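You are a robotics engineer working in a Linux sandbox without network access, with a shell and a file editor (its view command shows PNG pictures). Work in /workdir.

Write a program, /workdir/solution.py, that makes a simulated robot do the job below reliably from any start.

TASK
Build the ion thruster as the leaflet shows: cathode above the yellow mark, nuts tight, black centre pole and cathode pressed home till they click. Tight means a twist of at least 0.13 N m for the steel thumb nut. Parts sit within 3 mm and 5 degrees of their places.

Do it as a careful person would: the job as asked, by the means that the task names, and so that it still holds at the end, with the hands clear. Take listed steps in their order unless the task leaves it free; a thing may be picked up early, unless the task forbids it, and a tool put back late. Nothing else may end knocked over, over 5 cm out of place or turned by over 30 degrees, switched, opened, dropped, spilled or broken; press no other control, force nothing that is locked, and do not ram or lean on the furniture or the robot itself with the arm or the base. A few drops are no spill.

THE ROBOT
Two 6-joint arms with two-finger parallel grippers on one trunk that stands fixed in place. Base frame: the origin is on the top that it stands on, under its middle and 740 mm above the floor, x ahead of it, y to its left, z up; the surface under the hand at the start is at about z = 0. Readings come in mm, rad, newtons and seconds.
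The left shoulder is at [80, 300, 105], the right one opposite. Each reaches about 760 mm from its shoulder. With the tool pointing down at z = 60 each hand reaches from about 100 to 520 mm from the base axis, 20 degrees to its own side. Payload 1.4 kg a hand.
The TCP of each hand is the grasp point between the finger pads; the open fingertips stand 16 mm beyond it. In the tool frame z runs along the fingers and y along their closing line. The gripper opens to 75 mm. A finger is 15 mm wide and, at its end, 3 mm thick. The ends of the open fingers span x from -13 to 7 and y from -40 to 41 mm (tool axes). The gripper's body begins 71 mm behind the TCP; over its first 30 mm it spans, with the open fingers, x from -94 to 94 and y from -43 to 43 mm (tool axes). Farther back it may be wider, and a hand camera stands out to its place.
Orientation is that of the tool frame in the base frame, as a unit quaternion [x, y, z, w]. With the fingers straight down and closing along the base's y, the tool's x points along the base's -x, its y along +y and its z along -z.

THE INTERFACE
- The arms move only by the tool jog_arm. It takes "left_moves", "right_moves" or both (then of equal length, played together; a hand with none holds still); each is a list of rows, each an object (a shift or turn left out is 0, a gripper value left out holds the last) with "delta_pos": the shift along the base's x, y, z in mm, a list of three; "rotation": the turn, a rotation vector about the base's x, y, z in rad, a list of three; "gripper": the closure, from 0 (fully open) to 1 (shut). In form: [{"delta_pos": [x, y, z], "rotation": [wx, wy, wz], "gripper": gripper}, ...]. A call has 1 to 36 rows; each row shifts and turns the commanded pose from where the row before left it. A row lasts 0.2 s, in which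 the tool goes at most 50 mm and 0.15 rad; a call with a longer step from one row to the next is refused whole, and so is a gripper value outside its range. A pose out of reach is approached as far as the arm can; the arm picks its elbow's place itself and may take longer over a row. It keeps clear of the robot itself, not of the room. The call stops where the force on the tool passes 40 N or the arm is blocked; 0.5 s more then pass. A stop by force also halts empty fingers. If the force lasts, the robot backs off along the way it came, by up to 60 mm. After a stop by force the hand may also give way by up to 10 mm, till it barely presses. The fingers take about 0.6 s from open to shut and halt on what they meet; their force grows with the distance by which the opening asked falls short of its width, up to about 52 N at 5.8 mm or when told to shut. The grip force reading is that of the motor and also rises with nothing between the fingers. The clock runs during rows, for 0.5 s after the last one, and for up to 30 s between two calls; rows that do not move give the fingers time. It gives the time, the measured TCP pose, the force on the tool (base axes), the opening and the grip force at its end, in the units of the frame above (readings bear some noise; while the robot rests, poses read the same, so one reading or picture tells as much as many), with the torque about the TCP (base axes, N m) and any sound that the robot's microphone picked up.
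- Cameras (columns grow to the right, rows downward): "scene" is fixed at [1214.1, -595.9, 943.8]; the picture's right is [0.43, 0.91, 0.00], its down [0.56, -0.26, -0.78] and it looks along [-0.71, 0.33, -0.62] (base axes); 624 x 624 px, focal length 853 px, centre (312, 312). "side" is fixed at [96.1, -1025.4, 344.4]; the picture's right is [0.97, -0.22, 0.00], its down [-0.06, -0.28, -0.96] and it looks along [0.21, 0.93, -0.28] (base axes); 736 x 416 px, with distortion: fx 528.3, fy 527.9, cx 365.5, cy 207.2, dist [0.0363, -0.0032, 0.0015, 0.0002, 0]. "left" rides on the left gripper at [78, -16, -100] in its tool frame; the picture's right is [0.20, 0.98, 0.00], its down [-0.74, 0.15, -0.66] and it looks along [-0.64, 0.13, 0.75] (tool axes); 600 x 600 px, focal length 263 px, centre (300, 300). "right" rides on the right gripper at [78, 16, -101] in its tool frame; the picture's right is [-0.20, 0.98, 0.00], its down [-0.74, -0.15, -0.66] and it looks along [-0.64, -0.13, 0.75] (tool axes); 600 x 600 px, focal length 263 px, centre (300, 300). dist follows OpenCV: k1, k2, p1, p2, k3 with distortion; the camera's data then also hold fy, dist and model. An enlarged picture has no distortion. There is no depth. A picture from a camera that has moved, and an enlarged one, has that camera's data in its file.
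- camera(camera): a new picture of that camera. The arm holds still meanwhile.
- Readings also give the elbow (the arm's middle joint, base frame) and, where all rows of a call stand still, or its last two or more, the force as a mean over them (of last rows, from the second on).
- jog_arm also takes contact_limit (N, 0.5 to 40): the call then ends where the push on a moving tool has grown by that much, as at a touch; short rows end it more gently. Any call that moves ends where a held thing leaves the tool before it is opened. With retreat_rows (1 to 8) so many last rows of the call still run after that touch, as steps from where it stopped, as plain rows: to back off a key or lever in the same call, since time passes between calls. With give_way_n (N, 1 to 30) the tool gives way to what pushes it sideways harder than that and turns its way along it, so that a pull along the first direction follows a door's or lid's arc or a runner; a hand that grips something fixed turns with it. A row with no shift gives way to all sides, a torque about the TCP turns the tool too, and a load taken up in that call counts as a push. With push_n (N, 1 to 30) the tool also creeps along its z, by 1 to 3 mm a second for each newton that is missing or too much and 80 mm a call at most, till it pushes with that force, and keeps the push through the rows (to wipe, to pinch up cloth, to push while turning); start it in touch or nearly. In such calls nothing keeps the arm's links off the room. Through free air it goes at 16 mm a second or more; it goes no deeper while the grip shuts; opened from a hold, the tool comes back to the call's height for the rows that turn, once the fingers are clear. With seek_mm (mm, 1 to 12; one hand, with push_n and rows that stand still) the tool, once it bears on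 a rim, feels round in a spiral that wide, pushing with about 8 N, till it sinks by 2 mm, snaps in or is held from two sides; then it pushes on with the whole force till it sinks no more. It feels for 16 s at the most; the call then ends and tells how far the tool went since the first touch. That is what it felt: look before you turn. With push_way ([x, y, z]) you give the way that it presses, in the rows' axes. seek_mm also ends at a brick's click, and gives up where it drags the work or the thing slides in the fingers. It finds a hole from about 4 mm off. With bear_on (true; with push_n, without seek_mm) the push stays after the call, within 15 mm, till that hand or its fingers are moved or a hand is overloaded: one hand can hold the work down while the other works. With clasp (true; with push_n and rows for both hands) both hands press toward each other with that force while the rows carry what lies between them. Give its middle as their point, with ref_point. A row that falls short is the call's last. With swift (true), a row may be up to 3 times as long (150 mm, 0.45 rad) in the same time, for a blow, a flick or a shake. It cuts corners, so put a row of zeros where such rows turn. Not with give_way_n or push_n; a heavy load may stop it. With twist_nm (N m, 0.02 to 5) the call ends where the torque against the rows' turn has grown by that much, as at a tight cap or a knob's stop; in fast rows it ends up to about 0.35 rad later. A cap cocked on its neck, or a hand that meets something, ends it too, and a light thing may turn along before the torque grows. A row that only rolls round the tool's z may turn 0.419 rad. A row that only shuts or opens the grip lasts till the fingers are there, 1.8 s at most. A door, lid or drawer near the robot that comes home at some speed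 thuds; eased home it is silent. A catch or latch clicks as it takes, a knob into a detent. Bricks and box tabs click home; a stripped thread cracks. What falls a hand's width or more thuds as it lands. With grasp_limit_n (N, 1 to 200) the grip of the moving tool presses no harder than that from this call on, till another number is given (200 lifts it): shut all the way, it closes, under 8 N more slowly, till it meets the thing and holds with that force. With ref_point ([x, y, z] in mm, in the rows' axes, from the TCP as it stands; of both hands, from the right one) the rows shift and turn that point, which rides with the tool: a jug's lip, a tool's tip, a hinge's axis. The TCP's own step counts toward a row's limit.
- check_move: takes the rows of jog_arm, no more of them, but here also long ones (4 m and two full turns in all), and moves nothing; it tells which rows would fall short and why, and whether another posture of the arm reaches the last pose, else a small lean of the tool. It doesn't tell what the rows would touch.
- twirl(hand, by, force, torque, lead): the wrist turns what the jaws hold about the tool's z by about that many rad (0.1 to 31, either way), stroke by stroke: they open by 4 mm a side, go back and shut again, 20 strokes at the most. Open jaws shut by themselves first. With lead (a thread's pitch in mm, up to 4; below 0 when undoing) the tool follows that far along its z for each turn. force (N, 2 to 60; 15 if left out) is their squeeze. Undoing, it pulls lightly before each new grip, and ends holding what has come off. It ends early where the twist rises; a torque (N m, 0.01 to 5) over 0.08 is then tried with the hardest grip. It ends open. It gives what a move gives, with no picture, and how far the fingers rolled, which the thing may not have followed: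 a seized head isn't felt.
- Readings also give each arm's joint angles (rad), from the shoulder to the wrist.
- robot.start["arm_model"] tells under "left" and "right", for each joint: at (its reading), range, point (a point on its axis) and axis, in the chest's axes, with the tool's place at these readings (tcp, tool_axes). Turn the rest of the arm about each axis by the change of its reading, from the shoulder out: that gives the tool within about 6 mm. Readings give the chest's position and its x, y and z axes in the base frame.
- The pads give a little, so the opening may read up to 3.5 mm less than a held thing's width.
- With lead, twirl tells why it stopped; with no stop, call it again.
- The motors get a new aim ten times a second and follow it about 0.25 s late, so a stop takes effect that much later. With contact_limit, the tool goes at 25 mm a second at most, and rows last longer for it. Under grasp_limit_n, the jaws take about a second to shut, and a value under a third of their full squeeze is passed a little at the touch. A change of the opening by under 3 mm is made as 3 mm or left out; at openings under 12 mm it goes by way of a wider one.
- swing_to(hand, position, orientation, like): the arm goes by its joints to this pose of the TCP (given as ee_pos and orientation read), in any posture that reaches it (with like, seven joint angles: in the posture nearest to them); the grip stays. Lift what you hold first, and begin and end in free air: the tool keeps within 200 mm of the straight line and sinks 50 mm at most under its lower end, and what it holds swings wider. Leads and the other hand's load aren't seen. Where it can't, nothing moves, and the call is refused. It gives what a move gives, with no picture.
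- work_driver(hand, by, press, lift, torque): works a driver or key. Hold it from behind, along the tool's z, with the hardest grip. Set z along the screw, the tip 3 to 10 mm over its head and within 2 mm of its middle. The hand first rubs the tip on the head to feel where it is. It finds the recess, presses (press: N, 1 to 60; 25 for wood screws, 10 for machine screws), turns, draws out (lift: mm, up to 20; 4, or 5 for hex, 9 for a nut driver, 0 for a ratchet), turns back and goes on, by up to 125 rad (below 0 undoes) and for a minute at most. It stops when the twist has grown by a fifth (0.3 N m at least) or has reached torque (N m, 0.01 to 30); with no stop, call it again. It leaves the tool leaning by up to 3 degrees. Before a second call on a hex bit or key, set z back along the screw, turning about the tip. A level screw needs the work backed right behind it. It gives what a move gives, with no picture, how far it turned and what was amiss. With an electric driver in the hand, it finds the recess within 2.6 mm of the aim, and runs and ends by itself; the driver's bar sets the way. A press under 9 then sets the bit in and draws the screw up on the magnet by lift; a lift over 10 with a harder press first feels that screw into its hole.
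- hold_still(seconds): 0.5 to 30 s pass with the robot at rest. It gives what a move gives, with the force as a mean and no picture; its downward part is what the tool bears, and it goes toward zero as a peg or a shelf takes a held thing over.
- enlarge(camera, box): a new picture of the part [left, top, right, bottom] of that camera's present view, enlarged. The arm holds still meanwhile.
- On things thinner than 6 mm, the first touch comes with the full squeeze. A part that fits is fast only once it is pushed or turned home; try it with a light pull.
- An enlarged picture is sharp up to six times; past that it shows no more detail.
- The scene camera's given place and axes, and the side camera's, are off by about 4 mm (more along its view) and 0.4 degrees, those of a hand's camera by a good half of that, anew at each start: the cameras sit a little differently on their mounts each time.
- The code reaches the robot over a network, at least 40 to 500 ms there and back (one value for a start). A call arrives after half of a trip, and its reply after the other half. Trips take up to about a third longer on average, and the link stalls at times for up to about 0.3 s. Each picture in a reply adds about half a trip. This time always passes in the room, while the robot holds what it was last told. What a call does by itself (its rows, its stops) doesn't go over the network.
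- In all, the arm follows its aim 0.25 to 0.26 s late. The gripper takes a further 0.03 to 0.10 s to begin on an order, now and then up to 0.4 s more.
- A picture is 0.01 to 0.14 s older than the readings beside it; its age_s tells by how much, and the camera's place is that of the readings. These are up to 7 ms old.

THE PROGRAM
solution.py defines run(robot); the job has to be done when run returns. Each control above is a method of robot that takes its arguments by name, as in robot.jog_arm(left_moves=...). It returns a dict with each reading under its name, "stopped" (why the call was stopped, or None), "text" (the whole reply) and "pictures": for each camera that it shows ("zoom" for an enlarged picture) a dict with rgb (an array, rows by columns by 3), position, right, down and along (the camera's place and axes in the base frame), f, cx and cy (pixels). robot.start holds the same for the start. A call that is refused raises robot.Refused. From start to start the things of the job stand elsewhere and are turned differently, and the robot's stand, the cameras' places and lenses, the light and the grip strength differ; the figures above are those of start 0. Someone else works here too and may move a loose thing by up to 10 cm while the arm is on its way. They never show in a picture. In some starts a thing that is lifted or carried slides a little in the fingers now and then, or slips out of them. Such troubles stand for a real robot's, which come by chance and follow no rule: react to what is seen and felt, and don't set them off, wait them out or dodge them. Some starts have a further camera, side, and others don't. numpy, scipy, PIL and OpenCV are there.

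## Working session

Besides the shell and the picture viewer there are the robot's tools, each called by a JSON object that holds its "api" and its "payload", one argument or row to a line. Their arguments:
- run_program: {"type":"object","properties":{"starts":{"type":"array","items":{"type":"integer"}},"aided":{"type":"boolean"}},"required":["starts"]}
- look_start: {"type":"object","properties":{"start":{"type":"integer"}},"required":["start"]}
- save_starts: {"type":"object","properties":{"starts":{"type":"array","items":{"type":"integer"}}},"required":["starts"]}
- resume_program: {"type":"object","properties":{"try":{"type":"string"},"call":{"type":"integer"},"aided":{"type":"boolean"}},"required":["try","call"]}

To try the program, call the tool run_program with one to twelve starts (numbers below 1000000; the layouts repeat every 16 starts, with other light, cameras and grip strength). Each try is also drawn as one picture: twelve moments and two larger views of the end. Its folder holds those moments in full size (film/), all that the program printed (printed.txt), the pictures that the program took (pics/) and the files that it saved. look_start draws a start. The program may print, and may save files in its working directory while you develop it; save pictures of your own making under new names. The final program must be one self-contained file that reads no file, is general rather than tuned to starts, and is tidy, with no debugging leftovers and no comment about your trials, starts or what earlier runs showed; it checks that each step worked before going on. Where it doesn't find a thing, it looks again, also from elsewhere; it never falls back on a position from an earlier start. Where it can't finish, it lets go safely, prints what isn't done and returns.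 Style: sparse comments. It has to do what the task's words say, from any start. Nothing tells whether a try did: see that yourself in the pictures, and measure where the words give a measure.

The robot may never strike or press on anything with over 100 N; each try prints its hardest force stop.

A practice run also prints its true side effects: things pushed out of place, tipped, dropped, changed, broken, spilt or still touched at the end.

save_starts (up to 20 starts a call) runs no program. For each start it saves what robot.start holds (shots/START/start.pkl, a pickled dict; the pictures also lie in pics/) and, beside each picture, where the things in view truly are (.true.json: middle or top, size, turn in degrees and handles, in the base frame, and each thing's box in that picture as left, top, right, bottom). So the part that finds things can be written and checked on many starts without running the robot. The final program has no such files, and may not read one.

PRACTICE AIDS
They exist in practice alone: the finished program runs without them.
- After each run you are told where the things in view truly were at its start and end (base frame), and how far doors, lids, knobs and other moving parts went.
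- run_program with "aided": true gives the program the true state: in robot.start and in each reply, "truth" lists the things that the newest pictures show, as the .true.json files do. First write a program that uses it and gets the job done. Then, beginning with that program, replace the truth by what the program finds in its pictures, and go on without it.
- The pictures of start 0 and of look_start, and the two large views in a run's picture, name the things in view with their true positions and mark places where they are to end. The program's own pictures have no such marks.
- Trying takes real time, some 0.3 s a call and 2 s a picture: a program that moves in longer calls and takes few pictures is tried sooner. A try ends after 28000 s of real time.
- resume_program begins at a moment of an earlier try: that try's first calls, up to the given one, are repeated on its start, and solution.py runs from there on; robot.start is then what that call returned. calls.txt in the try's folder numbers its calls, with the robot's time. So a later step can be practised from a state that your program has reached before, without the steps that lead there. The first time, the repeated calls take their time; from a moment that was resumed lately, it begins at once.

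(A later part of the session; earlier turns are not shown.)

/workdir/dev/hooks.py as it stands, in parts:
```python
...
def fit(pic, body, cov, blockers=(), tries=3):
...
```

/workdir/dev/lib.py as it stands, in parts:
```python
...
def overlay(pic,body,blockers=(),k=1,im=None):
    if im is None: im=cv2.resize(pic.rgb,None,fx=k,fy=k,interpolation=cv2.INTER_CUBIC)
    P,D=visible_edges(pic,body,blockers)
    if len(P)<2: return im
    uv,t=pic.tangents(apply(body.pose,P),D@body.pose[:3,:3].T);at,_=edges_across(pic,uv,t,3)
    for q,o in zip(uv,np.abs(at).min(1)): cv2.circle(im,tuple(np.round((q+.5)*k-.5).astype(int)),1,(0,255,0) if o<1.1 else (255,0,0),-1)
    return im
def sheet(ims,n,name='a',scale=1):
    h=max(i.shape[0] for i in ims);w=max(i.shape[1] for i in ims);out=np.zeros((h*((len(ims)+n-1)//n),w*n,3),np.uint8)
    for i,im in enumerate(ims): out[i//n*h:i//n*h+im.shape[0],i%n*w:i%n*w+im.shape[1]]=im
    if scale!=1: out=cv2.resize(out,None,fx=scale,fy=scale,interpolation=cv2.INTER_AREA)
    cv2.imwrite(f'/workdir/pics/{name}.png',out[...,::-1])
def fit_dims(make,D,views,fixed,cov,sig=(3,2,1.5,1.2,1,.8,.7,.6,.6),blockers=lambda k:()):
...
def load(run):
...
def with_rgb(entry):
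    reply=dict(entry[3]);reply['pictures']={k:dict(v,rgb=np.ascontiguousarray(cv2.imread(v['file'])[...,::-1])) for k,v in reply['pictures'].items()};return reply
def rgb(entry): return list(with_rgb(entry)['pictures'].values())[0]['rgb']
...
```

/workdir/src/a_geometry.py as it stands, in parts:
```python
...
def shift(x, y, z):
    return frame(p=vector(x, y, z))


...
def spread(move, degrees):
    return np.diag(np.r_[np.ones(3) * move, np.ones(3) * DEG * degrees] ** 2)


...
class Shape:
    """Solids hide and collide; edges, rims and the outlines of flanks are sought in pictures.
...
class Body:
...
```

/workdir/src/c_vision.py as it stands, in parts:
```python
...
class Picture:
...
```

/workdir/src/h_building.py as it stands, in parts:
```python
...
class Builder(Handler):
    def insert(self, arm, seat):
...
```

```bash
cd /workdir && cat src/g_planning.py src/h_building.py
```

```text
# ---------------------------------------------------------------- planning

SPINS = yaw(np.arange(0, 360, 10) * DEG)
LEANS = np.arange(-120, 121, 8) * DEG  # about the closing line; above 0 the camera's side goes down
TUCKED = np.array([-0.25, 1.5, 1.35, 0.0, 0.0])
LINK_RADIUS, RISE, SLACK = 48.0, 30.0, 0.1


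@cache
def hand_shape(gap):
    return Group([*gripper(np.eye(4), gap), Body(CAMERA, np.eye(4))])


def lowest(tools, points):
    return (tools[..., 2, :3] @ points.T).min(-1) + tools[..., 2, 3]


def between(stops, step=0.08):
    legs = [np.linspace(a, b, 2 + int(np.abs(b - a).max() / step))[1:] for a, b in zip(stops, stops[1:])]
    return np.vstack([stops[0], *legs])


def lifted(arm, q, height, load=None):
    """The postures, raised about the shoulder till the hand and its load are above the height."""
    q, points = np.array(q), hand_shape(OPENING).corners
    if load is not None:
        points = np.vstack([points, apply(load.pose, load.shape.corners)])
    for _ in range(4):
        tools = arm.tool_at(q)
        lever = norm(tools[..., :2, 3] - arm.base[:2, 3], axis=-1).clip(150)
        q[..., 1] -= (height - lowest(tools, points)).clip(0) / lever
    return q


def clearance(arm, postures, gap, obstacles):
    """How near the hand and the links come to the bench and the obstacles."""
    tools, least = arm.tool_at(postures), np.inf
    joints = linkage(postures)
    motor = joints[3] + 60 * (yaw(postures[:, 0]) @ pitch(postures[:, 1:4].sum(1) - np.pi))[:, :3, 0]
    links = np.vstack([*np.linspace(joints[1], joints[2], 6), joints[3], motor])
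    links = apply(arm.base, links)
    P = np.vstack([apply(T, hand_shape(gap).points) for T in tools])
    lo, hi = P.min(0) - 10, P.max(0) + 10
    for b in obstacles:
        if np.all((b.middle + b.shape.radius > lo) & (b.middle - b.shape.radius < hi)):
            least = min(least, b.clearance(P, 10))
        if b.shape is EASEL:
            least = min(least, b.clearance(links, 60) - LINK_RADIUS)
    return min(least, P[:, 2].min(), links[:, 2].min() - LINK_RADIUS)


class Option:
    def __init__(self, cost, **details):
        self.cost = cost
        self.__dict__.update(details)


def cheapest(bounds, exact, limit=np.inf):
    """The best of the options exact(i), of which none costs less than bounds[i]."""
    best = None
    for i in np.argsort(bounds):
        if bounds[i] >= limit - SLACK:
            break
        option = exact(i, limit)
        if option and option.cost < limit:
            best, limit = option, option.cost
    return best


class Site:
    """A pose at which a part is taken or put, by a straight way that is rise long."""

    def __init__(self, world, kind, pose, rise=RISE, spares=(7.0, 3.5), without=()):
        self.kind, self.rise, self.spares, self.height = kind, rise, spares, world.safe_height()
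        self.poses = pose[None] if kind is PLATE else pose @ SPINS
        self.obstacles = world.things(*without) + world.trays + MOUNTS

    def bounds(self, arm, grips):
        """What the strain on the joints costs, for each grip and each spin of the part."""
        tools = self.poses @ grips[:, None]
        low, high = arm.joints(tools), arm.joints(shift(0, 0, self.rise) @ tools)
        room = np.minimum(arm.margin(low), arm.margin(high))
        cost = (1 - room / 0.16).clip(0) ** 2 + 0.15 * np.abs(low[..., 4]) + 0.06 * low[..., 5] ** 2
        return np.where((room > 0.03) & (lowest(tools, hand_shape(self.kind.width).corners) > 0.5), cost, np.inf)

    def stance(self, arm, grip, bounds, limit=np.inf):
        def exact(i, limit):
            tool = self.poses[i] @ grip
            way = arm.joints(shift(0, 0, np.linspace(0, self.rise, 2 + int(self.rise / 12))) @ tool)
            arc = between([way[-1], lifted(arm, way[-1], self.height)], 0.07)
            options = []
            for extra, spare in zip((0, 0.5), self.spares):
                gap = self.kind.width + 2 * spare
                room = clearance(arm, way[:1], gap, self.obstacles)
                if room > 0.5 and bounds[i] + extra + crowding(room) < limit:
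                    room = min(room, clearance(arm, np.vstack([way[1:], arc[1:]]), gap, self.obstacles))
                    if room > 0.5:
                        options.append(Option(bounds[i] + extra + crowding(room), pose=self.poses[i], tool=tool, above=way[-1], gap=gap))
                        limit = min(limit, options[-1].cost)
            return min(options, key=lambda o: o.cost, default=None)

        return cheapest(bounds, exact, limit)


def crowding(room):
    return max(0.0, 1 - room / 6) ** 2 * 2


@cache
def grips_of(kind):
    """The poses that the tool may have in the frame of a part that it holds."""
    sides = shift(BORE_X, 0, 0) @ yaw(np.array([90, -90]) * DEG) if kind is PLATE else np.eye(4)[None]
    grips = sides[:, None] @ shift(0, 0, kind.grip) @ pitch(-LEANS) @ DOWN @ shift(0, 0, -PAD)
    return grips.reshape(-1, 4, 4)


def carry(arms, start, goal, limit=np.inf):
    """The best way for one of the arms to take a part at one site and put it at the other."""
    grips = grips_of(start.kind)
    tables = [(arm, start.bounds(arm, grips), goal.bounds(arm, grips)) for arm in arms]
    slant = np.arccos(-(goal.poses[0] @ grips)[:, 2, 2].clip(-1, 1))
    awkward = slant * 0.6 if start.kind is CATHODE else slant * 0.7 + 2 * slant ** 2

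    def exact(i, limit):
        (arm, takes, puts), k = tables[i // len(grips)], i % len(grips)
        take = start.stance(arm, grips[k], takes[k], limit - awkward[k] - puts[k].min())
        put = take and goal.stance(arm, grips[k], puts[k], limit - awkward[k] - take.cost)
        return put and Option(take.cost + put.cost + awkward[k], arm=arm, grip=grips[k], take=take, put=put)

    return cheapest(np.concatenate([a.min(1) + b.min(1) + awkward for _, a, b in tables]), exact, limit)


def route(world, arm, goal, load):
    """Postures from where the arm is to straight above the goal, over everything that stands on the bench."""
    tucks = [np.r_[q[0], TUCKED] for q in (arm.q, goal)]
    for stops in ([arm.q, goal], [arm.q, *tucks, goal]):
        level = lifted(arm, between(stops), world.safe_height(), load)
        if clearance(arm, level[1:], OPENING, world.easels + MOUNTS) > min(8, clearance(arm, level[[0, -1]], OPENING, world.easels + MOUNTS) - 1):
            break
    return np.vstack([between([arm.q, level[0]])[1:], level[1:]])


def overhead(arm, azimuth, radius, height=150.0, lean=0.0):
    return arm.joints(arm.base @ yaw(azimuth) @ shift(radius, 0, height) @ pitch(-lean) @ DOWN)


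def viewpoint(world, arm, spot):
    """A posture from which the hand camera sees the spot below the fingers."""
    local = apply(inv(arm.base), spot)
    for back, lean in product(range(20, 400, 60), np.array([0, 10, 20, 30]) * DEG):
        q = overhead(arm, heading(local), max(150, norm(local[:2]) - back - 150 * np.tan(lean)), lean=lean)
        if arm.margin(q) > 0.08 and clearance(arm, q[None], OPENING, world.easels + MOUNTS) > 9:
            return q
    return None


# ---------------------------------------------------------------- handling

PARKED = (-55, 220)  # degrees toward the other arm, and radius
ROUND = ((30, 280), (0, 300), (25, 150), (60, 220), (-20, 200), PARKED)
OVER = STUD_TOP + 9


class Seat:
    """Where a part belongs on the fixture. Its foot can first touch at the height mouth and is let go at release."""

    def __init__(self, kind, x, y, z, mouth, release=None):
        self.kind, self.pose, self.z, self.mouth, self.release = kind, shift(x, y, z), z, mouth, release or z

    def site(self, world):
        over = max(OVER, self.mouth + 9)
        return Site(world, self.kind, world.origin() @ self.pose @ shift(0, 0, self.release - self.z), over - self.release, (4.0,))


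class Handler:
    """Finds, takes and sets down loose parts."""

    def __init__(self, robot):
        self.world = World()
        self.arms = [Arm(robot, side, self.world.belief) for side in ("right", "left")]

    def travel(self, arm, q):
        for other in self.arms:
            if other is not arm and abs(other.q[0] + other.outward * PARKED[0] * DEG) > 0.3:
                self.park(other)
        self.cross(arm, q)

    def cross(self, arm, q):
        load = arm.held and Body(arm.held.shape, arm.hold)
        if not arm.follow(route(self.world, arm, q, load)):
            raise Trouble("the arm was stopped on its way")

    def lookout(self, arm, azimuth, radius):
        return overhead(arm, -arm.outward * azimuth * DEG, radius, 165)

    def park(self, arm):
        self.cross(arm, self.lookout(arm, *PARKED))

    def sight(self, arm):
        """Measures how the arm is off against the thruster, if that is in view."""
        P = self.world.thruster().points
        view = arm.view(P)
        return view.mean() > 0.5 and self.world.sight_thruster(arm.zoom(P[view], 10))

    def take_bearings(self, arm):
        """Finds the thruster with this arm's camera and learns from three sights of it how the arm is off."""
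        world, sights = self.world, 0
        for place in ROUND:
            self.travel(arm, self.lookout(arm, *place))
            middle = world.thruster().middle
            if sights:
                sights += self.sight(arm)
            elif not world.anchored:
                sights += world.find_thruster(arm.picture())
            elif arm.view(middle[None]).all():
                sights += world.find_thruster(arm.zoom(middle[None], 100 + 0.15 * norm(middle - arm.tool[:3, 3])))
            if sights == 3:
                break
        if not sights:
            raise Trouble("the fixture was not found")

    def survey(self):
        for arm in self.arms:
            self.park(arm)
            calibrate(arm)
        for arm in self.arms:
            self.take_bearings(arm)
            for place in sorted(ROUND, reverse=True):
                self.travel(arm, self.lookout(arm, *place))
                self.sight(arm)
                self.world.scan(arm.picture())
        self.world.find_furniture()

    def locate(self, kind, near=None):
        """The loose parts of that kind; if none is known, the bench is searched outward from near."""
        world = self.world
        near = world.origin()[:3, 3] if near is None else near
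        spots = [np.array([x, y, 0.0]) for x in range(140, 640, 160) for y in range(-720, 640, 160)]
        for spot in [near] + sorted(spots, key=lambda s: norm(s - near)) + [None]:
            parts = [p for p in world.loose if p.kind is kind]
            if parts or spot is None:
                break
            arm = min(self.arms, key=lambda a: norm(a.base[:3, 3] - spot))
            q = viewpoint(world, arm, spot) if norm(arm.base[:3, 3] - spot) < 640 else None
            if q is not None:
                self.travel(arm, q)
                arm.open(OPENING)
                world.scan(arm.picture())
        if not parts:
            raise Trouble(f"no {kind.name} was found")
        return parts

    def site(self, part):
        rest = self.world.rested(part)[0]
        return Site(self.world, part.kind, rest if part.pose[2, 3] < rest[2, 3] + 4 else part.pose, without=[part])

    def rests(self, part):
        """Poses on the bare bench in which a part may be set down to be gripped anew."""
        world = self.world
        spots = [s for s in world.map.bare(75 if part.kind is PLATE else 50) if 140 < s[0] < 380 and abs(s[1]) < 450]
        spots = [s for s in spots if all(b.clearance(s[None], 80) > (75 if part.kind is PLATE else 55) for b in world.things(part) + MOUNTS)]
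        taker = min(self.arms, key=lambda a: norm(a.base[:3, 3] - part.middle))
        giver = min(self.arms, key=lambda a: norm(a.base[:3, 3] - world.origin()[:3, 3]))
        spots.sort(key=lambda s: sum((norm(a.base[:3, 3] - s) - 300) ** 2 for a in (taker, giver)))
        chosen = []
        for s in spots:
            chosen += [s] * all(norm(s - c) > 50 for c in chosen)
        lying = shift(0, 0, 7.4) @ pitch(92 * DEG) @ shift(0, 0, -CATHODE.grip)
        turns = yaw(np.arange(0, 360, 45 if part.kind in (PLATE, CATHODE) else 360) * DEG)
        return [shift(s[0], s[1], 0) @ T @ (lying if part.kind is CATHODE else np.eye(4)) for s in chosen[:4] for T in turns]

    def plan(self, part, goal):
        """The best way to take the part to the goal, or to a rest from where it gets there more safely."""
        start = self.site(part)
        best, target = carry(self.arms, start, goal), goal
        limit = best.cost if best else np.inf
        for pose in self.rests(part) if limit > 1.2 else ():
            rest = Site(self.world, part.kind, pose, without=[part])
            second = carry(self.arms, rest, goal, limit - 0.7)
            first = second and carry(self.arms, start, rest, limit - 0.7 - second.cost)
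            if first:
                best, target, limit = first, rest, first.cost + second.cost + 0.7
        return best and Option(limit, arm=best.arm, above=best.take.above, part=part, goal=target)

    def grasp(self, arm, part, grip, stance):
        world = self.world
        part.pose = stance.pose
        if np.abs(lifted(arm, stance.above, world.safe_height()) - arm.q).max() > 0.08:
            self.travel(arm, stance.above)
        arm.open(stance.gap)
        if not arm.follow(between([arm.q, stance.above])[1:]) or not world.inspect(arm, part, 2.5):
            raise Trouble(f"the {part.kind.name} is not where it was")
        arm.move(shift(0, 0, RISE - 5) @ part.pose @ grip, shift(0, 0, 3) @ part.pose @ grip, contact_limit=12)
        for _ in range(3):
            if not world.inspect(arm, part, 1.5):
                raise Trouble(f"the {part.kind.name} is not between the fingers")
            arm.move(part.pose @ grip, within=0.7, contact_limit=12)
            if norm((arm.tool - part.pose @ grip)[:3, 3]) < 1.2:
                break
        arm.shut()
        if not -4.5 < arm.gap - part.kind.width < 1.5:
            raise Trouble(f"the {part.kind.name} was not gripped")
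        world.loose.remove(part)
        hold = inv(arm.tool) @ part.pose
        arm.held, arm.hold = part, shift(0, -(hold @ grip)[1, 3], 0) @ hold
        arm.move(shift(0, 0, RISE) @ arm.tool)

    def stance(self, arm, site):
        grip = inv(arm.hold)
        bounds = site.bounds(arm, grip[None])[0] + 0.2 * np.abs(arm.joints(site.poses @ grip)[:, 5] - arm.q[5]).clip(0, 1)
        stance = site.stance(arm, grip, bounds)
        if not stance:
            raise Trouble(f"the {site.kind.name} can't be put there as it is held")
        return stance

    def bring(self, arm, site_of):
        """Carries the held part to above a site and measures how it sits in the fingers."""
        stance = self.stance(arm, site_of())
        for _ in range(2):
            self.travel(arm, stance.above)
            self.sight(arm)
            self.world.check_hold(arm, arm.zoom(apply(arm.tool @ arm.hold, arm.held.shape.points), 14), 3.0)
            stance, first = self.stance(arm, site_of()), stance
            if np.abs(stance.above - first.above).max() < 0.15:
                break
        return stance

    def let_go(self, arm, gap, rise=RISE):
        arm.open(gap)
        arm.move(shift(0, 0, rise) @ arm.tool)

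    def set_down(self, arm, site):
        part, stance = arm.held, self.bring(arm, lambda: site)
        arm.follow(between([arm.q, stance.above])[1:])
        arm.move(shift(0, 0, 8) @ stance.tool, contact_limit=12)
        arm.move(shift(0, 0, -3) @ stance.tool, step=2, within=5, contact_limit=6)
        part.pose = stance.pose
        self.world.loose.append(part)
        self.let_go(arm, stance.gap)

    def fetch(self, seat):
        """Returns the arm that now holds a part for the seat."""
        world = self.world
        for _ in range(8):
            goal = seat.site(world)
            parts = sorted(self.locate(seat.kind), key=lambda p: norm(p.middle - world.origin()[:3, 3]))
            plan = next(filter(None, (self.plan(part, goal) for part in parts)), None)
            if not plan:
                raise Trouble(f"the {seat.kind.name} can't be reached")
            arm, part = plan.arm, plan.part
            self.travel(arm, plan.above)
            world.scan(arm.picture())
            if part not in world.loose:
                continue
            way = carry([arm], self.site(part), plan.goal)
            if way:
                self.grasp(arm, part, way.grip, way.take)
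                if plan.goal is goal:
                    return arm
                self.set_down(arm, plan.goal)
        raise Trouble(f"the {seat.kind.name} could not be taken")


# ---------------------------------------------------------------- assembly

SEATS = [Seat(SMALL_COIL, 0, 0, DECK, POST_TOP), Seat(CHANNEL, 0, 0, DECK, 74), Seat(RING, 0, 0, 40, 84, 76.5), Seat(POLE, 0, 0, POST_TOP, 88),
         *(Seat(LARGE_COIL, *p, DECK, POST_TOP) for p in POSTS), Seat(PLATE, 0, 0, POST_TOP, STUD_TOP),
         *(Seat(NUT, *p, PLATE_TOP, STUD_TOP) for p in POSTS), Seat(CATHODE, BORE_X, 0, 88, 104)]


class Builder(Handler):
    def insert(self, arm, seat):
        world, part = self.world, arm.held
        stance = self.bring(arm, lambda: seat.site(world))
        local = shift(0, 0, -seat.release) @ inv(world.origin()) @ stance.pose

        def tool(z):
            return world.origin() @ shift(0, 0, z) @ local @ inv(arm.hold)

        def place():
            return inv(world.origin() @ local) @ arm.tool @ arm.hold

        arm.follow(between([arm.q, stance.above])[1:])
        arm.move(tool(seat.mouth + 4), within=0.5, contact_limit=12)
        for _ in range(4):
            P = apply(arm.tool @ arm.hold, part.shape.points)
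            pic = arm.zoom(np.vstack([P, P - 10 * UP]), 25)
            world.sight_thruster(pic)
            world.check_hold(arm, pic, 1.0)
            miss = offset(place())
            if norm(miss[:2]) < 0.35 and norm(miss[3:]) < 0.8 * DEG:
                break
            arm.move(tool(seat.mouth + 3), within=0.3)
        arm.move(tool(seat.mouth - 4), step=2, contact_limit=8)
        if place()[2, 3] < seat.mouth - 2:
            arm.move(tool(seat.release - 1), step=5, within=3, contact_limit=8)
        return stance, place()[2, 3]
```

```bash
cd /workdir && cat dev/hooks.py && cat dev/exp3.py && cat dev/dbg.sh dev/ov.py dev/ed.py dev/off.py dev/lay.py
```

```text
# ================================================================ DEV HOOKS
import pickle as _pk, time as _time, os as _os, sys as _sys, traceback as _tb, base64 as _b64, zlib as _zl, io as _io
np.set_printoptions(precision=2, suppress=True, linewidth=220)
_D = open('debug.txt', 'w'); _R = None; _T0 = _time.time()
def note(*a): print(f'[{_R.n if _R else 0} {_time.time() - _T0:.0f}s]', *a, file=_D, flush=True)
def _o(T): return offset(T) * [1, 1, 1, 57.3, 57.3, 57.3]


class Recorder:
    def __init__(self, robot, n=0):
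        global _R
        _R = self
        self._r, self.start, self.Refused, self.n, self.shots = robot, robot.start, robot.Refused, n, 0
        self._f = open('log.pkl', 'wb')
        self._put('start', {}, robot.start)

    def _put(self, name, args, reply):
        slim = dict(reply)
        slim['pictures'] = {k: {a: b for a, b in v.items() if a != 'rgb'} for k, v in reply.get('pictures', {}).items()}
        _pk.dump((self.n, name, args, slim), self._f); self._f.flush()

    def __getattr__(self, name):
        def call(**args):
            self.n += 1
            try: reply = getattr(self._r, name)(**args)
            except self.Refused as e:
                note('REFUSED', name, e); raise
            self._put(name, args, reply)
            if name not in ('camera', 'enlarge'):
                side = args.get('hand') or ('left' if 'left_moves' in args else 'right')
                extra = {k: v for k, v in reply.items() if not k.startswith(('left_', 'right_', 'chest')) and k not in ('text', 'time_s', 'pictures', 'truth') and v and 'allow' not in k}
                opts = {k: (len(v) if k.endswith('moves') else v) for k, v in args.items()}
                note('   ', name, opts, np.array(reply[side + '_ee_pos']), 'F', np.array(reply[side + '_force']), 'M', np.array(reply[side + '_ft_torque']), 'gap', reply[side + '_finger_gap'], extra or '')
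            return reply
        return call


_SHAPES = {id(k.shape): k.name for k in KINDS}
_fit0, _pic0 = fit, Arm.picture
_os.makedirs('ov', exist_ok=True)
def _picture(self, box=None):
    pic = _pic0(self, box); pic.n = _R.n; return pic
Arm.picture = _picture
def fit(pic, body, cov, blockers=(), tries=3):
    f = _fit0(pic, body, cov, blockers, tries)
    up = [_sys._getframe(i).f_code.co_name for i in (1, 2)]
    if 'scan' not in up and up[0] != 'find_thruster' and '<listcomp>' not in up:
        name = _SHAPES.get(id(body.shape), 'thruster' if isinstance(body.shape, Group) else 'fingers')
        if 'recheck' not in up or f.score < SURE: note('  fit', up[1], up[0], name, f'{f.score:.2f}/{f.count}', _o(inv(body.pose) @ f.pose), 'at', f.pose[:3, 3].round(1), f'f={pic.f:.0f}')
        if 'recheck' not in up:
            if not hasattr(pic, 'ov'): pic.ov = pic.rgb.copy()
            P, D = visible_edges(pic, Body(body.shape, f.pose), blockers)
            if len(P) > 2:
                uv, t = pic.tangents(apply(f.pose, P), D @ f.pose[:3, :3].T); at, _ = edges_across(pic, uv, t, 3)
                for q, o in zip(uv, np.abs(at).min(1)): cv2.circle(pic.ov, tuple(np.round(q).astype(int)), 1, (0, 255, 0) if o < 1.1 else (255, 0, 0), -1)
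            cv2.putText(pic.ov, str(pic.n), (5, 25), 0, 0.8, (255, 255, 0), 2)
            cv2.imwrite(f'ov_{pic.n:04d}.jpg', pic.ov[..., ::-1])
    return f


def _show(v):
    if isinstance(v, Arm): return v.side
    if isinstance(v, Part): return f'{v.kind.name}@{v.middle.round()}'
    if isinstance(v, Seat): return f'seat {v.kind.name}{v.pose[:3, 3]}'
    if isinstance(v, Kind): return v.name
    if isinstance(v, Site): return f'site{v.poses[0, :3, 3].round()}'
    if isinstance(v, Option): return 'opt(' + ' '.join(f'{k}={_show(x)}' for k, x in v.__dict__.items() if k not in ('pose', 'tool')) + ')'
    if isinstance(v, np.ndarray) and v.shape == (4, 4): return str(_o(v).round(1))
    if isinstance(v, (list, tuple)): return '[' + ', '.join(_show(x) for x in v[:16]) + ']'
    if isinstance(v, (float, np.floating)): return f'{v:.2f}'
    if callable(v) or isinstance(v, Picture): return '.'
    return str(v)
def _trace(cls, *names):
    for name in names:
        def wrap(f, name=name):
            def g(self, *a, **k):
                note(name, *map(_show, a))
                try: r = f(self, *a, **k)
                except Trouble as e:
                    note(name, 'TROUBLE', e); raise
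                if r is not None: note(name, '->', _show(r))
                return r
            return g
        if hasattr(cls, name): setattr(cls, name, wrap(getattr(cls, name)))
_scan0 = World.scan
def _scan(self, pic):
    old, t = list(self.loose), _time.time(); _scan0(self, pic)
    note(f'scan {_time.time() - t:.1f}s', '+', [f'{_show(p)} {p.score:.2f}' for p in self.loose if p not in old], '-', [_show(p) for p in old if p not in self.loose])
World.scan = _scan
_trace(Builder, *[n for c in (Handler, Builder) for n in c.__dict__ if not n.startswith('_') and n not in ('travel', 'cross', 'lookout', 'site', 'rests', 'sight', 'stance', 'park')])
_trace(World, 'find_thruster')

_GLOBALS = {n: v for n, v in globals().items() if isinstance(v, (Kind, Shape))}
_GLOBALS.update({'shape ' + k.name: k.shape for k in KINDS}); _GLOBALS.update({f'seat{i}': s for i, s in enumerate(SEATS)})
class _P(_pk.Pickler):
    def persistent_id(self, o):
        if isinstance(o, Recorder): return 'robot'
        if isinstance(o, Picture): return 'lens'
        if isinstance(o, (Kind, Shape, Seat)): return next((n for n, v in _GLOBALS.items() if v is o), None)
    def reducer_override(self, o):
        return (eval, (o.__name__,)) if False else NotImplemented
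def save(b, tag):
    _sys.modules.setdefault(__name__, type(_sys)(__name__)).__dict__.update({k: v for k, v in globals().items() if isinstance(v, type)})
    f = _io.BytesIO(); _P(f).dump((_R.n, b)); open(f'state_{_R.n}_{tag}.bin', 'wb').write(_zl.compress(f.getvalue())); note('SAVED', _R.n, tag)
def restore(robot, blob):
    r = Recorder(robot)
    class U(_pk.Unpickler):
        def persistent_load(self, n):
            if n == 'robot': return r
            if n == 'lens': return Picture(dict(rgb=np.zeros((600, 600, 3), np.uint8), f=263.1, cx=300, cy=300, right=[1, 0, 0], down=[0, 1, 0], along=[0, 0, 1], position=[0, 0, 0]))
            return _GLOBALS[n]
        def find_class(self, module, name):
            return globals()[name] if not module.startswith(('numpy', 'scipy', 'builtins', 'copyreg')) else super().find_class(module, name)
    r.n, b = U(_io.BytesIO(_zl.decompress(_b64.b64decode(blob)))).load()
    return b
STATE = None
def run(robot):
    try:
        if STATE: b = restore(robot, STATE)
        else:
            b = Builder(Recorder(robot)); b.survey(); save(b, 'survey')
        w = b.world
        for seat in SEATS[len(w.built):4]:
            for k in range(3):
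                try: arm = b.fetch(seat); break
                except Trouble: pass
            part = arm.held
            stance, z = b.insert(arm, seat)
            b.let_go(arm, stance.gap, 30)
            part.pose = seat.pose; w.built.append(part)
            b.sight(arm); save(b, 'built')
    except Exception:
        note(_tb.format_exc()); print(_tb.format_exc()[-300:])
#!/bin/bash
# dbg.sh run from to
f=$(ls -d /workdir/runs/$1*|head -1)/debug.txt
awk -v a=${2:-0} -v b=${3:-99999} '/^\[[0-9]+ /{n=substr($1,2)+0} n>=a&&n<=b' $f | sed -E 's/ \{"(left|right) joints allow[^}]*\}//; s/_moves//; s/jog_arm //; s/ +/ /g; s/\[ /[/g; s/ \]/]/g; s/'"'"'//g' | cut -c1-${4:-250}
import sys,glob,cv2,numpy as np
run=glob.glob(f'/workdir/runs/{sys.argv[1]}*')[0];ims=[]
for n in sys.argv[2:]:
    if n.startswith('f'): im=cv2.imread(sorted(glob.glob(f'{run}/film/*'))[int(n[1:])])
    else: im=cv2.imread(f'{run}/ov_{int(n):04d}.jpg')
    if im is not None: ims.append(cv2.resize(im,(600,600)) if im.shape[:2]!=(600,600) else im)
k=min(3,len(ims));out=np.zeros((600*((len(ims)+k-1)//k),600*k,3),np.uint8)
for i,im in enumerate(ims): out[i//k*600:i//k*600+600,i%k*600:i%k*600+600]=im
cv2.imwrite('/workdir/pics/a.png',out)
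def sub(path, old, new):
    path='/workdir/src/'+path if '/' not in path else path
    s=open(path).read(); assert s.count(old)==1,(path,old,s.count(old)); open(path,'w').write(s.replace(old,new))
def between(path, a, b, new):
    path='/workdir/src/'+path if '/' not in path else path
    s=open(path).read(); i=s.index(a); j=s.index(b,i+1) if b else len(s); open(path,'w').write(s[:i]+new+s[j:])
# offline tools: restore a saved state
from lib import *
import os
_c=os.getcwd();os.makedirs('/tmp/off',exist_ok=True);os.chdir('/tmp/off')
exec(open('/workdir/dev/hooks.py').read())
os.chdir(_c)
def note(*a):
    if VERB: print(*a)
VERB=False
class Dummy:
    start={'pictures':{}};Refused=Exception
def state(path):
    c=os.getcwd();p=sorted(glob.glob('/workdir/runs/'+path),key=lambda p:int(p.split('/')[-1].split('_')[1]))[-1];os.chdir('/tmp/off');b=restore(Dummy(),_b64.b64encode(open(p,'rb').read()));os.chdir(c);return b
import json,glob,pickle,numpy as np,cv2
def truth(s):
    T={}
    for f in glob.glob(f'/workdir/shots/{s}/pics/*.true.json'):
        for t in json.load(open(f))['things']:
            T[(t['name'],tuple(t['centre']))]=t
    return list(T.values())
def proj(c,P):
    d=P-c['position'];z=d@c['along'];x=d@c['right']/z;y=d@c['down']/z
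    if 'dist' in c:
        k1,k2,p1,p2,k3=c['dist'];r=x*x+y*y;g=1+k1*r+k2*r*r+k3*r**3
        x,y=x*g+2*p1*x*y+p2*(r+2*x*x),y*g+p1*(r+2*y*y)+2*p2*x*y
    return np.stack([c['f']*x+c['cx'],c.get('fy',c['f'])*y+c['cy']],-1),z
if __name__=='__main__':
    out=np.zeros((4*400,4*600,3),np.uint8)
    for s in range(16):
        st=pickle.load(open(f'/workdir/shots/{s}/start.pkl','rb'));c=st['pictures']['scene']
        X,Y=np.meshgrid(750-2*np.arange(400),450-2*np.arange(600),indexing='ij')
        uv,z=proj(c,np.stack([X,Y,0*X+8],-1).astype(float))
        im=cv2.remap(c['rgb'],uv[...,0].astype('f')-.5,uv[...,1].astype('f')-.5,1)
        for y in (300,-300):
            cv2.circle(im,((450-y)//2,(750-60)//2),230,(255,0,0),1)
        for t in truth(s):
            cv2.circle(im,(int((450-t['centre'][1])/2),int((750-t['centre'][0])/2)),3,(255,0,255),-1)
        cv2.putText(im,str(s),(5,25),0,1,(255,255,0),2)
        out[s//4*400:s//4*400+400,s%4*600:s%4*600+600]=im
    cv2.imwrite('/workdir/pics/lay.png',cv2.resize(out[...,::-1],None,fx=.8,fy=.8,interpolation=cv2.INTER_AREA))
```

```bash
cd /workdir && ls runs runs/012_start0 | head -80 && cat runs/012_start0/calls.txt | sed -n 55,120p | cut -c1-200 && cat dev/lib.py dev/partdim4.py
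```

```text
runs:
002_start3
003_start3
004_start3
005_start3
006_start3
007_start0
008_start0
008_start1
008_start11
008_start12
008_start2
008_start4
008_start6
008_start7
009_start7
010_start0
011_start0
012_start0
013_start0

runs/012_start0:
calls.txt
debug.txt
film
film.png
log.pkl
ov
ov_0003.jpg
ov_0005.jpg
ov_0008.jpg
ov_0010.jpg
ov_0012.jpg
ov_0014.jpg
ov_0016.jpg
ov_0018.jpg
ov_0020.jpg
ov_0021.jpg
ov_0022.jpg
ov_0024.jpg
ov_0027.jpg
ov_0029.jpg
ov_0031.jpg
ov_0033.jpg
ov_0036.jpg
ov_0040.jpg
ov_0045.jpg
ov_0049.jpg
ov_0052.jpg
ov_0056.jpg
ov_0068.jpg
ov_0070.jpg
ov_0076.jpg
ov_0077.jpg
ov_0083.jpg
ov_0086.jpg
ov_0091.jpg
ov_0096.jpg
pics
printed.txt
solution.py
state_62_survey.bin
55 88.7 s camera
56 89.0 s enlarge
57 93.4 s jog_arm
58 93.5 s camera
59 97.3 s jog_arm
60 97.4 s camera
61 101.7 s jog_arm
62 101.8 s camera
63 113.3 s jog_arm
64 114.5 s jog_arm
65 114.6 s camera
66 117.5 s jog_arm
67 118.9 s jog_arm
68 119.0 s enlarge
69 121.1 s jog_arm
70 121.2 s enlarge
71 122.4 s jog_arm
72 123.2 s jog_arm
73 124.6 s jog_arm
74 125.8 s jog_arm
75 129.5 s jog_arm
76 129.6 s enlarge
77 129.9 s enlarge
78 131.0 s jog_arm
79 132.5 s jog_arm
80 133.3 s jog_arm
81 134.2 s jog_arm
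82 134.9 s jog_arm
83 135.1 s enlarge
84 136.2 s jog_arm
85 137.0 s jog_arm
86 137.1 s enlarge
87 138.2 s jog_arm
88 138.9 s jog_arm
89 139.8 s jog_arm
90 140.6 s jog_arm
91 140.7 s enlarge
92 141.7 s jog_arm
93 142.6 s jog_arm
94 143.3 s jog_arm
95 144.2 s jog_arm
96 144.3 s enlarge
97 145.9 s jog_arm
98 147.4 s jog_arm
import pickle,json,glob,sys,time
for _f in sorted(glob.glob('/workdir/src/*.py')): exec(compile(open(_f).read(),_f,'exec'))
np.set_printoptions(precision=2,suppress=True,linewidth=200)
def overlay(pic,body,blockers=(),k=1,im=None):
    if im is None: im=cv2.resize(pic.rgb,None,fx=k,fy=k,interpolation=cv2.INTER_CUBIC)
    P,D=visible_edges(pic,body,blockers)
    if len(P)<2: return im
    uv,t=pic.tangents(apply(body.pose,P),D@body.pose[:3,:3].T);at,_=edges_across(pic,uv,t,3)
    for q,o in zip(uv,np.abs(at).min(1)): cv2.circle(im,tuple(np.round((q+.5)*k-.5).astype(int)),1,(0,255,0) if o<1.1 else (255,0,0),-1)
    return im
def sheet(ims,n,name='a',scale=1):
    h=max(i.shape[0] for i in ims);w=max(i.shape[1] for i in ims);out=np.zeros((h*((len(ims)+n-1)//n),w*n,3),np.uint8)
    for i,im in enumerate(ims): out[i//n*h:i//n*h+im.shape[0],i%n*w:i%n*w+im.shape[1]]=im
    if scale!=1: out=cv2.resize(out,None,fx=scale,fy=scale,interpolation=cv2.INTER_AREA)
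    cv2.imwrite(f'/workdir/pics/{name}.png',out[...,::-1])
def fit_dims(make,D,views,fixed,cov,sig=(3,2,1.5,1.2,1,.8,.7,.6,.6),blockers=lambda k:()):
    names=list(D);d=np.array([D[k] for k in names],float);d0=d.copy();nd=len(d);poses=[v[1] for v in views];mk=lambda d:make(**dict(zip(names,d)))
    for s in sig:
        sh=mk(d);shs=[mk(d+1e-4*u) for u in np.eye(nd)];H=np.eye(nd)*2;g=2*(d0-d);sc=[]
        for k,(pic,p0) in enumerate(views):
            f=settle(pic,Body(sh,poses[k]),poses[k],cov,blockers(k),2*s);T=poses[k]=f.pose;sc.append(f.score);eye=apply(inv(T),pic.eye)
            P,Dn=sh.outline(eye);W=apply(T,P);ok=pic.sees(W,blockers(k))&~Body(sh,T).hides(W,pic.eye,-.15)
            uv,t=pic.tangents(W[ok],Dn[ok]@T[:3,:3].T);at,st=edges_across(pic,uv,t,np.ceil(3*s));A=image_rates(pic,T,P[ok],np.c_[t[:,1],-t[:,0]])
            Ps=[q.outline(eye)[0] for q in shs];B=np.array([(((Q-P)[ok]/1e-4)*A[:,:3]).sum(1) if len(Q)==len(P) and np.abs(Q-P).max()<.01 else 0*A[:,0] for Q in Ps]).T
            w=np.sqrt(st/(st.max(1,keepdims=True)+6))*np.exp(-.5*(at/s)**2);w/=w.sum(1,keepdims=True)+.1;W1=w.sum(1);r=(w*at).sum(1)/(W1+1e-9);q=np.sqrt(W1)
            A=np.vstack([A*q[:,None],np.diag([.01,.01,.01,1,1,1])]);B=np.vstack([B*q[:,None],np.zeros((6,nd))]);r=np.r_[r*q,np.zeros(6)]
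            Q=np.linalg.qr(A)[0];B=B-Q@(Q.T@B);H+=B.T@B;g+=B.T@r
        for nme in fixed: i=names.index(nme);H[i,i]+=1e8;g[i]+=1e8*(d0[i]-d[i])
        d=d+np.linalg.solve(H,g)
    print({k:float(round(v,2)) for k,v in zip(names,d)},np.array(sc))
    return mk(d),poses

def load(run):
    out=[];f=open(f'/workdir/runs/{run}/log.pkl','rb')
    while True:
        try: out.append(pickle.load(f))
        except Exception: break
    files=sorted((p for p in glob.glob(f'/workdir/runs/{run}/pics/*.png')),key=lambda p:int(p.split('/')[-1].split('_')[0]))
    rest=[p for p in files if not p.split('/')[-1].startswith('000_')]
    shots=[(k,v) for e in out[1:] for k,v in e[3]['pictures'].items()]
    for k,v in out[0][3]['pictures'].items(): v['file']=f'/workdir/runs/{run}/pics/000_{k}.png'
    if len(rest)!=len(shots): print('picture count differs',len(rest),len(shots))
    for (k,v),p in zip(shots[::-1],rest[::-1]): v['file']=p
    return out
def with_rgb(entry):
    reply=dict(entry[3]);reply['pictures']={k:dict(v,rgb=np.ascontiguousarray(cv2.imread(v['file'])[...,::-1])) for k,v in reply['pictures'].items()};return reply
def rgb(entry): return list(with_rgb(entry)['pictures'].values())[0]['rgb']
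def turn(x,y,z): return nudge(np.array([0,0,0,x,y,z],float))
from lib import *
src=open('partdim2.py').read().split('cov=spread')[0].replace('from lib import *','');exec(src)
def cath(r,H,r0,b,re,z0,z1,rc,zt,rt): return Shape([C(r0,b,z0),C(rc,z0,z1),C(r,z1,zt-.1)],rims=[(r0,b,1,0),(re,0,0,-1),(rc,z0,1,0),(rc,z1,1,0),(r,zt,1,0),(rt,H,0,1),(r,z1,1,1)],flanks=[C(r0,2,z0-1),C(rc,z0+.3,z1-.3),C(r,z1+1,zt-1)],step=.53)
D=dict(r=7,H=52,r0=5,b=1.5,re=3.5,z0=16,z1=22,rc=8,zt=49.5,rt=4.5);V=[]
for i in (12,13):
    pic=cam(L[i]);f=fit(pic,Body(cath(**D),shift(272,-137,8)@yaw(188*DEG)@pitch(92*DEG)@shift(0,0,-26)),spread(5,1.5),tries=6);V.append((pic,f.pose))
for run,n in (('010_start0',30),('011_start0',32)):
    e=[e for e in load(run) if e[0]==n][0];pic=Picture(with_rgb(e)['pictures']['zoom'])
    fs=[fit(pic,Body(cath(**D),shift(299+dx,-542+dy,8)@yaw(-115*DEG)@pitch(92*DEG)@shift(0,0,-26)),spread(5,3),tries=3) for dx in(-12,0,12) for dy in(-12,0,12)];f=max(fs,key=lambda f:f.score*(f.count>200));print(f.score,f.count);V.append((pic,f.pose))
sh,ps=fit_dims(cath,D,V,['H','rc'],spread(2,1))
sheet([overlay(V[k][0],Body(sh,ps[k])) for k in range(4)],2)
```

```bash
cd /workdir && dev/dbg.sh 012 63 100 220 | grep -E "fit|TROUBLE" ; cat dev/partdim2.py | head -20; python - <<'E'
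import cv2,glob,numpy as np,sys
sys.path.insert(0,'dev')
import os; os.chdir('dev')
from lib import *
L={e[0]:e for e in load('012_start0')}
ims=[rgb(L[n]) for n in (68,70,77,96)]
sheet(ims,2)
E
```

```text
[68 115s] fit inspect match small coil 0.73/238 [-0.75 -0.51 0.03 -0.11 -1.22 0.] at [340.6 170.7 4.] f=1385
[68 115s] fit inspect match small coil 0.73/238 [-0.75 -0.51 0.04 -0.11 -1.23 0.] at [340.6 170.7 4.] f=1385
[70 117s] fit inspect match small coil 0.69/236 [0.14 0.05 0.03 0.05 -0.19 0.] at [340.2 170.3 3.9] f=1410
[70 117s] fit inspect match small coil 0.70/236 [0.14 0.04 0.03 0.04 -0.18 0.] at [340.2 170.3 3.9] f=1410
[76 126s] fit sight_thruster measure thruster 0.86/570 [1.03 0.98 0.38 -0.09 0.02 -0.27] at [348.2 -104.9 0.4] f=481
[77 128s] fit bring check_hold small coil 0.78/176 [0.34 -0.07 -0.19 -0.17 -0.07 0.07] at [346.6 -103.4 116.8] f=1214
[83 134s] fit sight_thruster measure thruster 0.94/180 [0.01 0.46 -0.19 0.18 -0.08 0.05] at [347.8 -104.1 -0.2] f=867
[83 134s] fit insert check_hold small coil 0.81/176 [0.12 -0.02 -0.15 0.06 0.23 0.02] at [348. -104.1 84.] f=867
[86 137s] fit sight_thruster measure thruster 0.93/187 [-0.58 -0.5 -0.1 0.03 -0.06 0.15] at [346.9 -103.6 -0.1] f=867
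[86 137s] fit insert check_hold small coil 0.83/176 [0.01 -0.03 -0.01 -0.03 -0.02 -0.01] at [347.6 -104.9 83.2] f=867
[91 141s] fit sight_thruster measure thruster 0.94/182 [0.47 0.24 -0.13 0.04 -0.05 -0.14] at [347.6 -104.6 -0.1] f=867
[91 141s] fit insert check_hold small coil 0.82/176 [-0.02 0.02 0.02 0. 0. 0.] at [347.3 -103.4 83.3] f=867
[96 145s] fit sight_thruster measure thruster 0.94/182 [0.1 0.47 0.01 0.05 -0. -0.09] at [347.7 -104.3 0.] f=867
[96 146s] fit insert check_hold small coil 0.85/176 [0.02 0.01 -0.01 0.1 0.01 0.03] at [347.3 -103.9 83.4] f=867
[98 148s] insert TROUBLE the small coil slipped out of the fingers
from lib import *
L=pickle.load(open('/workdir/runs/006_start3/parts3.pkl','rb'))
def cam(l,key='zoom'):
    s=l['side'];pic=Picture(l[key]);tcp=np.array(l['last'][s+'_ee_pos']);az=l['last'][s+'_joint angles'][0]*(1 if s=='right' else -1)
    w=np.array([-1.45,-4.4,2.]) if s=='right' else np.array([0,1.2,1.5])
    pic.pose=shift(*tcp)@yaw(az)@turn(*(w*DEG))@yaw(-az)@shift(*-tcp)@pic.pose;return pic
C=Cylinder
def tube(R,H,c,ri,ci,b): return Shape([C(R,0,H-2)],rims=[(R,H-c,1,1),(R-c,H,0,1),(ri+ci,H,0,1),(ri,H-ci,-1,1),(R,b,1,0)],flanks=[C(R,2,H-2)],step=1.03)
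def channel(R,H,c,r1,c1,r2,c2,r3,c3,b,h2): return Shape([C(R,0,H-2)],rims=[(R,H-c,1,1),(R-c,H,0,1),(r1+c1,H,0,1),(r1,H-c1,-1,1),(r2,h2-c2,1,1),(r2-c2,h2,0,1),(r3+c3,h2,0,1),(r3,h2-c3,-1,1),(R,b,1,0)],flanks=[C(R,2,H-2)],step=1.03)
def coil(R,H,c,t,ri,ci,rw,b): return Shape([C(rw,0,H-2),C(R,H-t,H-1)],rims=[(R,H-c,1,1),(R,H-t,1,0),(ri+ci,H,0,1),(ri,H-ci,-1,1),(R,b,1,0)],flanks=[C(rw,3,H-3)],step=1.03)
def pole(R,H,c,b): return Shape([C(R,0,H-2)],rims=[(R,H-c,1,1),(R-c,H,0,1),(R,b,1,0)],flanks=[C(R,2,H-2)],step=.53)
def nut(R,H,rt,ri,ci,b,rc): return Shape([C(R-.3,5,H-2)],rims=[(rt,H,0,1),(ri+ci,H,0,1),(ri,H-ci,-1,1),(R-.2,b,1,0),(rc,0.3,1,0)],flanks=[C(R,6,H-2)],step=.53)
def holder(R,H,r,ri,t): return Shape([C(R,0,t),C(r,0,H-1)],rims=[(R,t,0,1),(R,0,1,0),(r,H,0,1),(ri,H,0,1),(r,t,1,0)],flanks=[C(r,t+1,H-1)],step=1.03)
def plate(a,t,h,p,ph,x0,x1,by,H,br,bx,cc):
    return Shape([box(-a,a,-a,a,0,t),box(x0,x1,-by,by,0,H)],[joined([line((s*a,-42,z),(s*a,42,z)) for s in (1,-1) for z in (0,t)]+[line((-42,s*a,z),(42,s*a,z)) for s in (1,-1) for z in (0,t)]),circle(h,t),rectangle(x0,x1,-by,by,H,1.03),circle(br,H,bx,0,step=1.03)]+[circle(ph,t,p*i,p*j,step=1.03) for i,j in CORNERS]+[line((x,y,6),(x,y,22)) for x in (x0,x1) for y in (-by,by)])
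def cath(r,H,r0,z0,z1,rc,zt,rt): return Shape([C(r0,0,z0),C(rc,z0,z1),C(r,z1,zt)],rims=[(r0,.5,1,0),(rc,z0,1,0),(rc,z1,1,1),(r,zt,1,1),(rt,H,0,1),(r,z1,1,0),(1.3,H,0,1)],flanks=[C(r0,1,z0-1),C(rc,z0+.3,z1-.3),C(r,z1+1,zt-1)],step=.53)
cov=spread(5,1.5*DEG);ims=[]
for make,D,ix,pose,fixed in (
 (tube,dict(R=24.5,H=18,c=1,ri=15.8,ci=1,b=1),(0,1),shift(375,-233,4),['R','H']),
 (channel,dict(R=28,H=48,c=.6,r1=25,c1=1,r2=15,c2=.8,r3=12,c3=.6,b=.6,h2=48),(10,11),shift(240,-222,4),['R','H']),
```

View /workdir/pics/a.png

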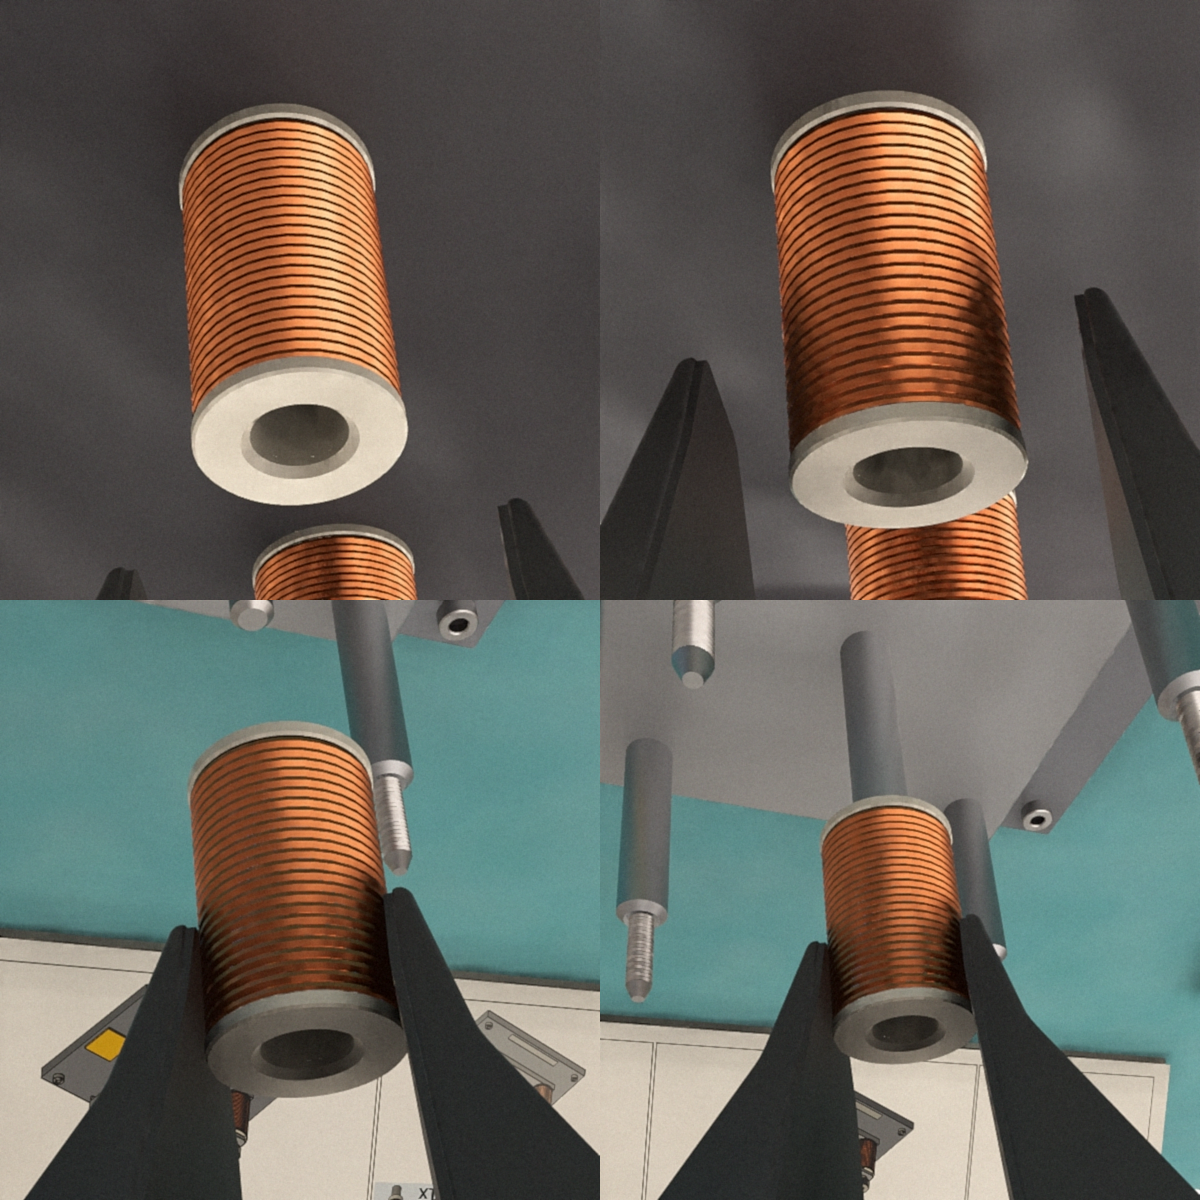

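```bash
cd /workdir/dev && cat > coildim.py <<'E'
from lib import *
L={e[0]:e for e in load('012_start0')}
C=Cylinder
def coil(R,H,c,t,ri,ci,rw,b,tb): return Shape([C(rw,0,H-2),C(R,H-t,H-1)],rims=[(R-c,H,0,1),(R,H-t,1,0),(ri+ci,H,0,1),(ri,H-ci,-1,1),(R,b,1,0),(R,tb,1,0)],flanks=[C(rw,3,H-3)],step=.7)
D=dict(R=11.5,H=38,c=.3,t=1.5,ri=5.35,ci=1,rw=11.2,b=.2,tb=1.7);V=[]
for n,p in ((68,(340.6,170.7,4)),(70,(340.2,170.3,4)),(77,(346.6,-103.4,116.8)),(96,(347.3,-103.9,83.4))):
    pic=Picture(with_rgb(L[n])['pictures']['zoom'])
    fs=[fit(pic,Body(coil(**D),shift(p[0]+dx,p[1]+dy,p[2])),spread(5,3),tries=3) for dx in(-12,0,12) for dy in(-12,0,12)];f=max(fs,key=lambda f:f.score*(f.count>200));print(f.score,f.count);V.append((pic,f.pose))
sh,ps=fit_dims(coil,D,V,['H'],spread(2,1))
sheet([overlay(V[k][0],Body(sh,ps[k])) for k in range(4)],2)
E
python coildim.py
```

```text
0.8284313725490197 408
0.8177339901477833 406
0.7328431372549019 408
0.7093596059113301 406
{'R': 11.52, 'H': 38.0, 'c': 0.31, 't': 1.8, 'ri': 5.31, 'ci': 1.03, 'rw': 11.26, 'b': 0.25, 'tb': 1.69} [0.87 0.91 0.83 0.78]
```

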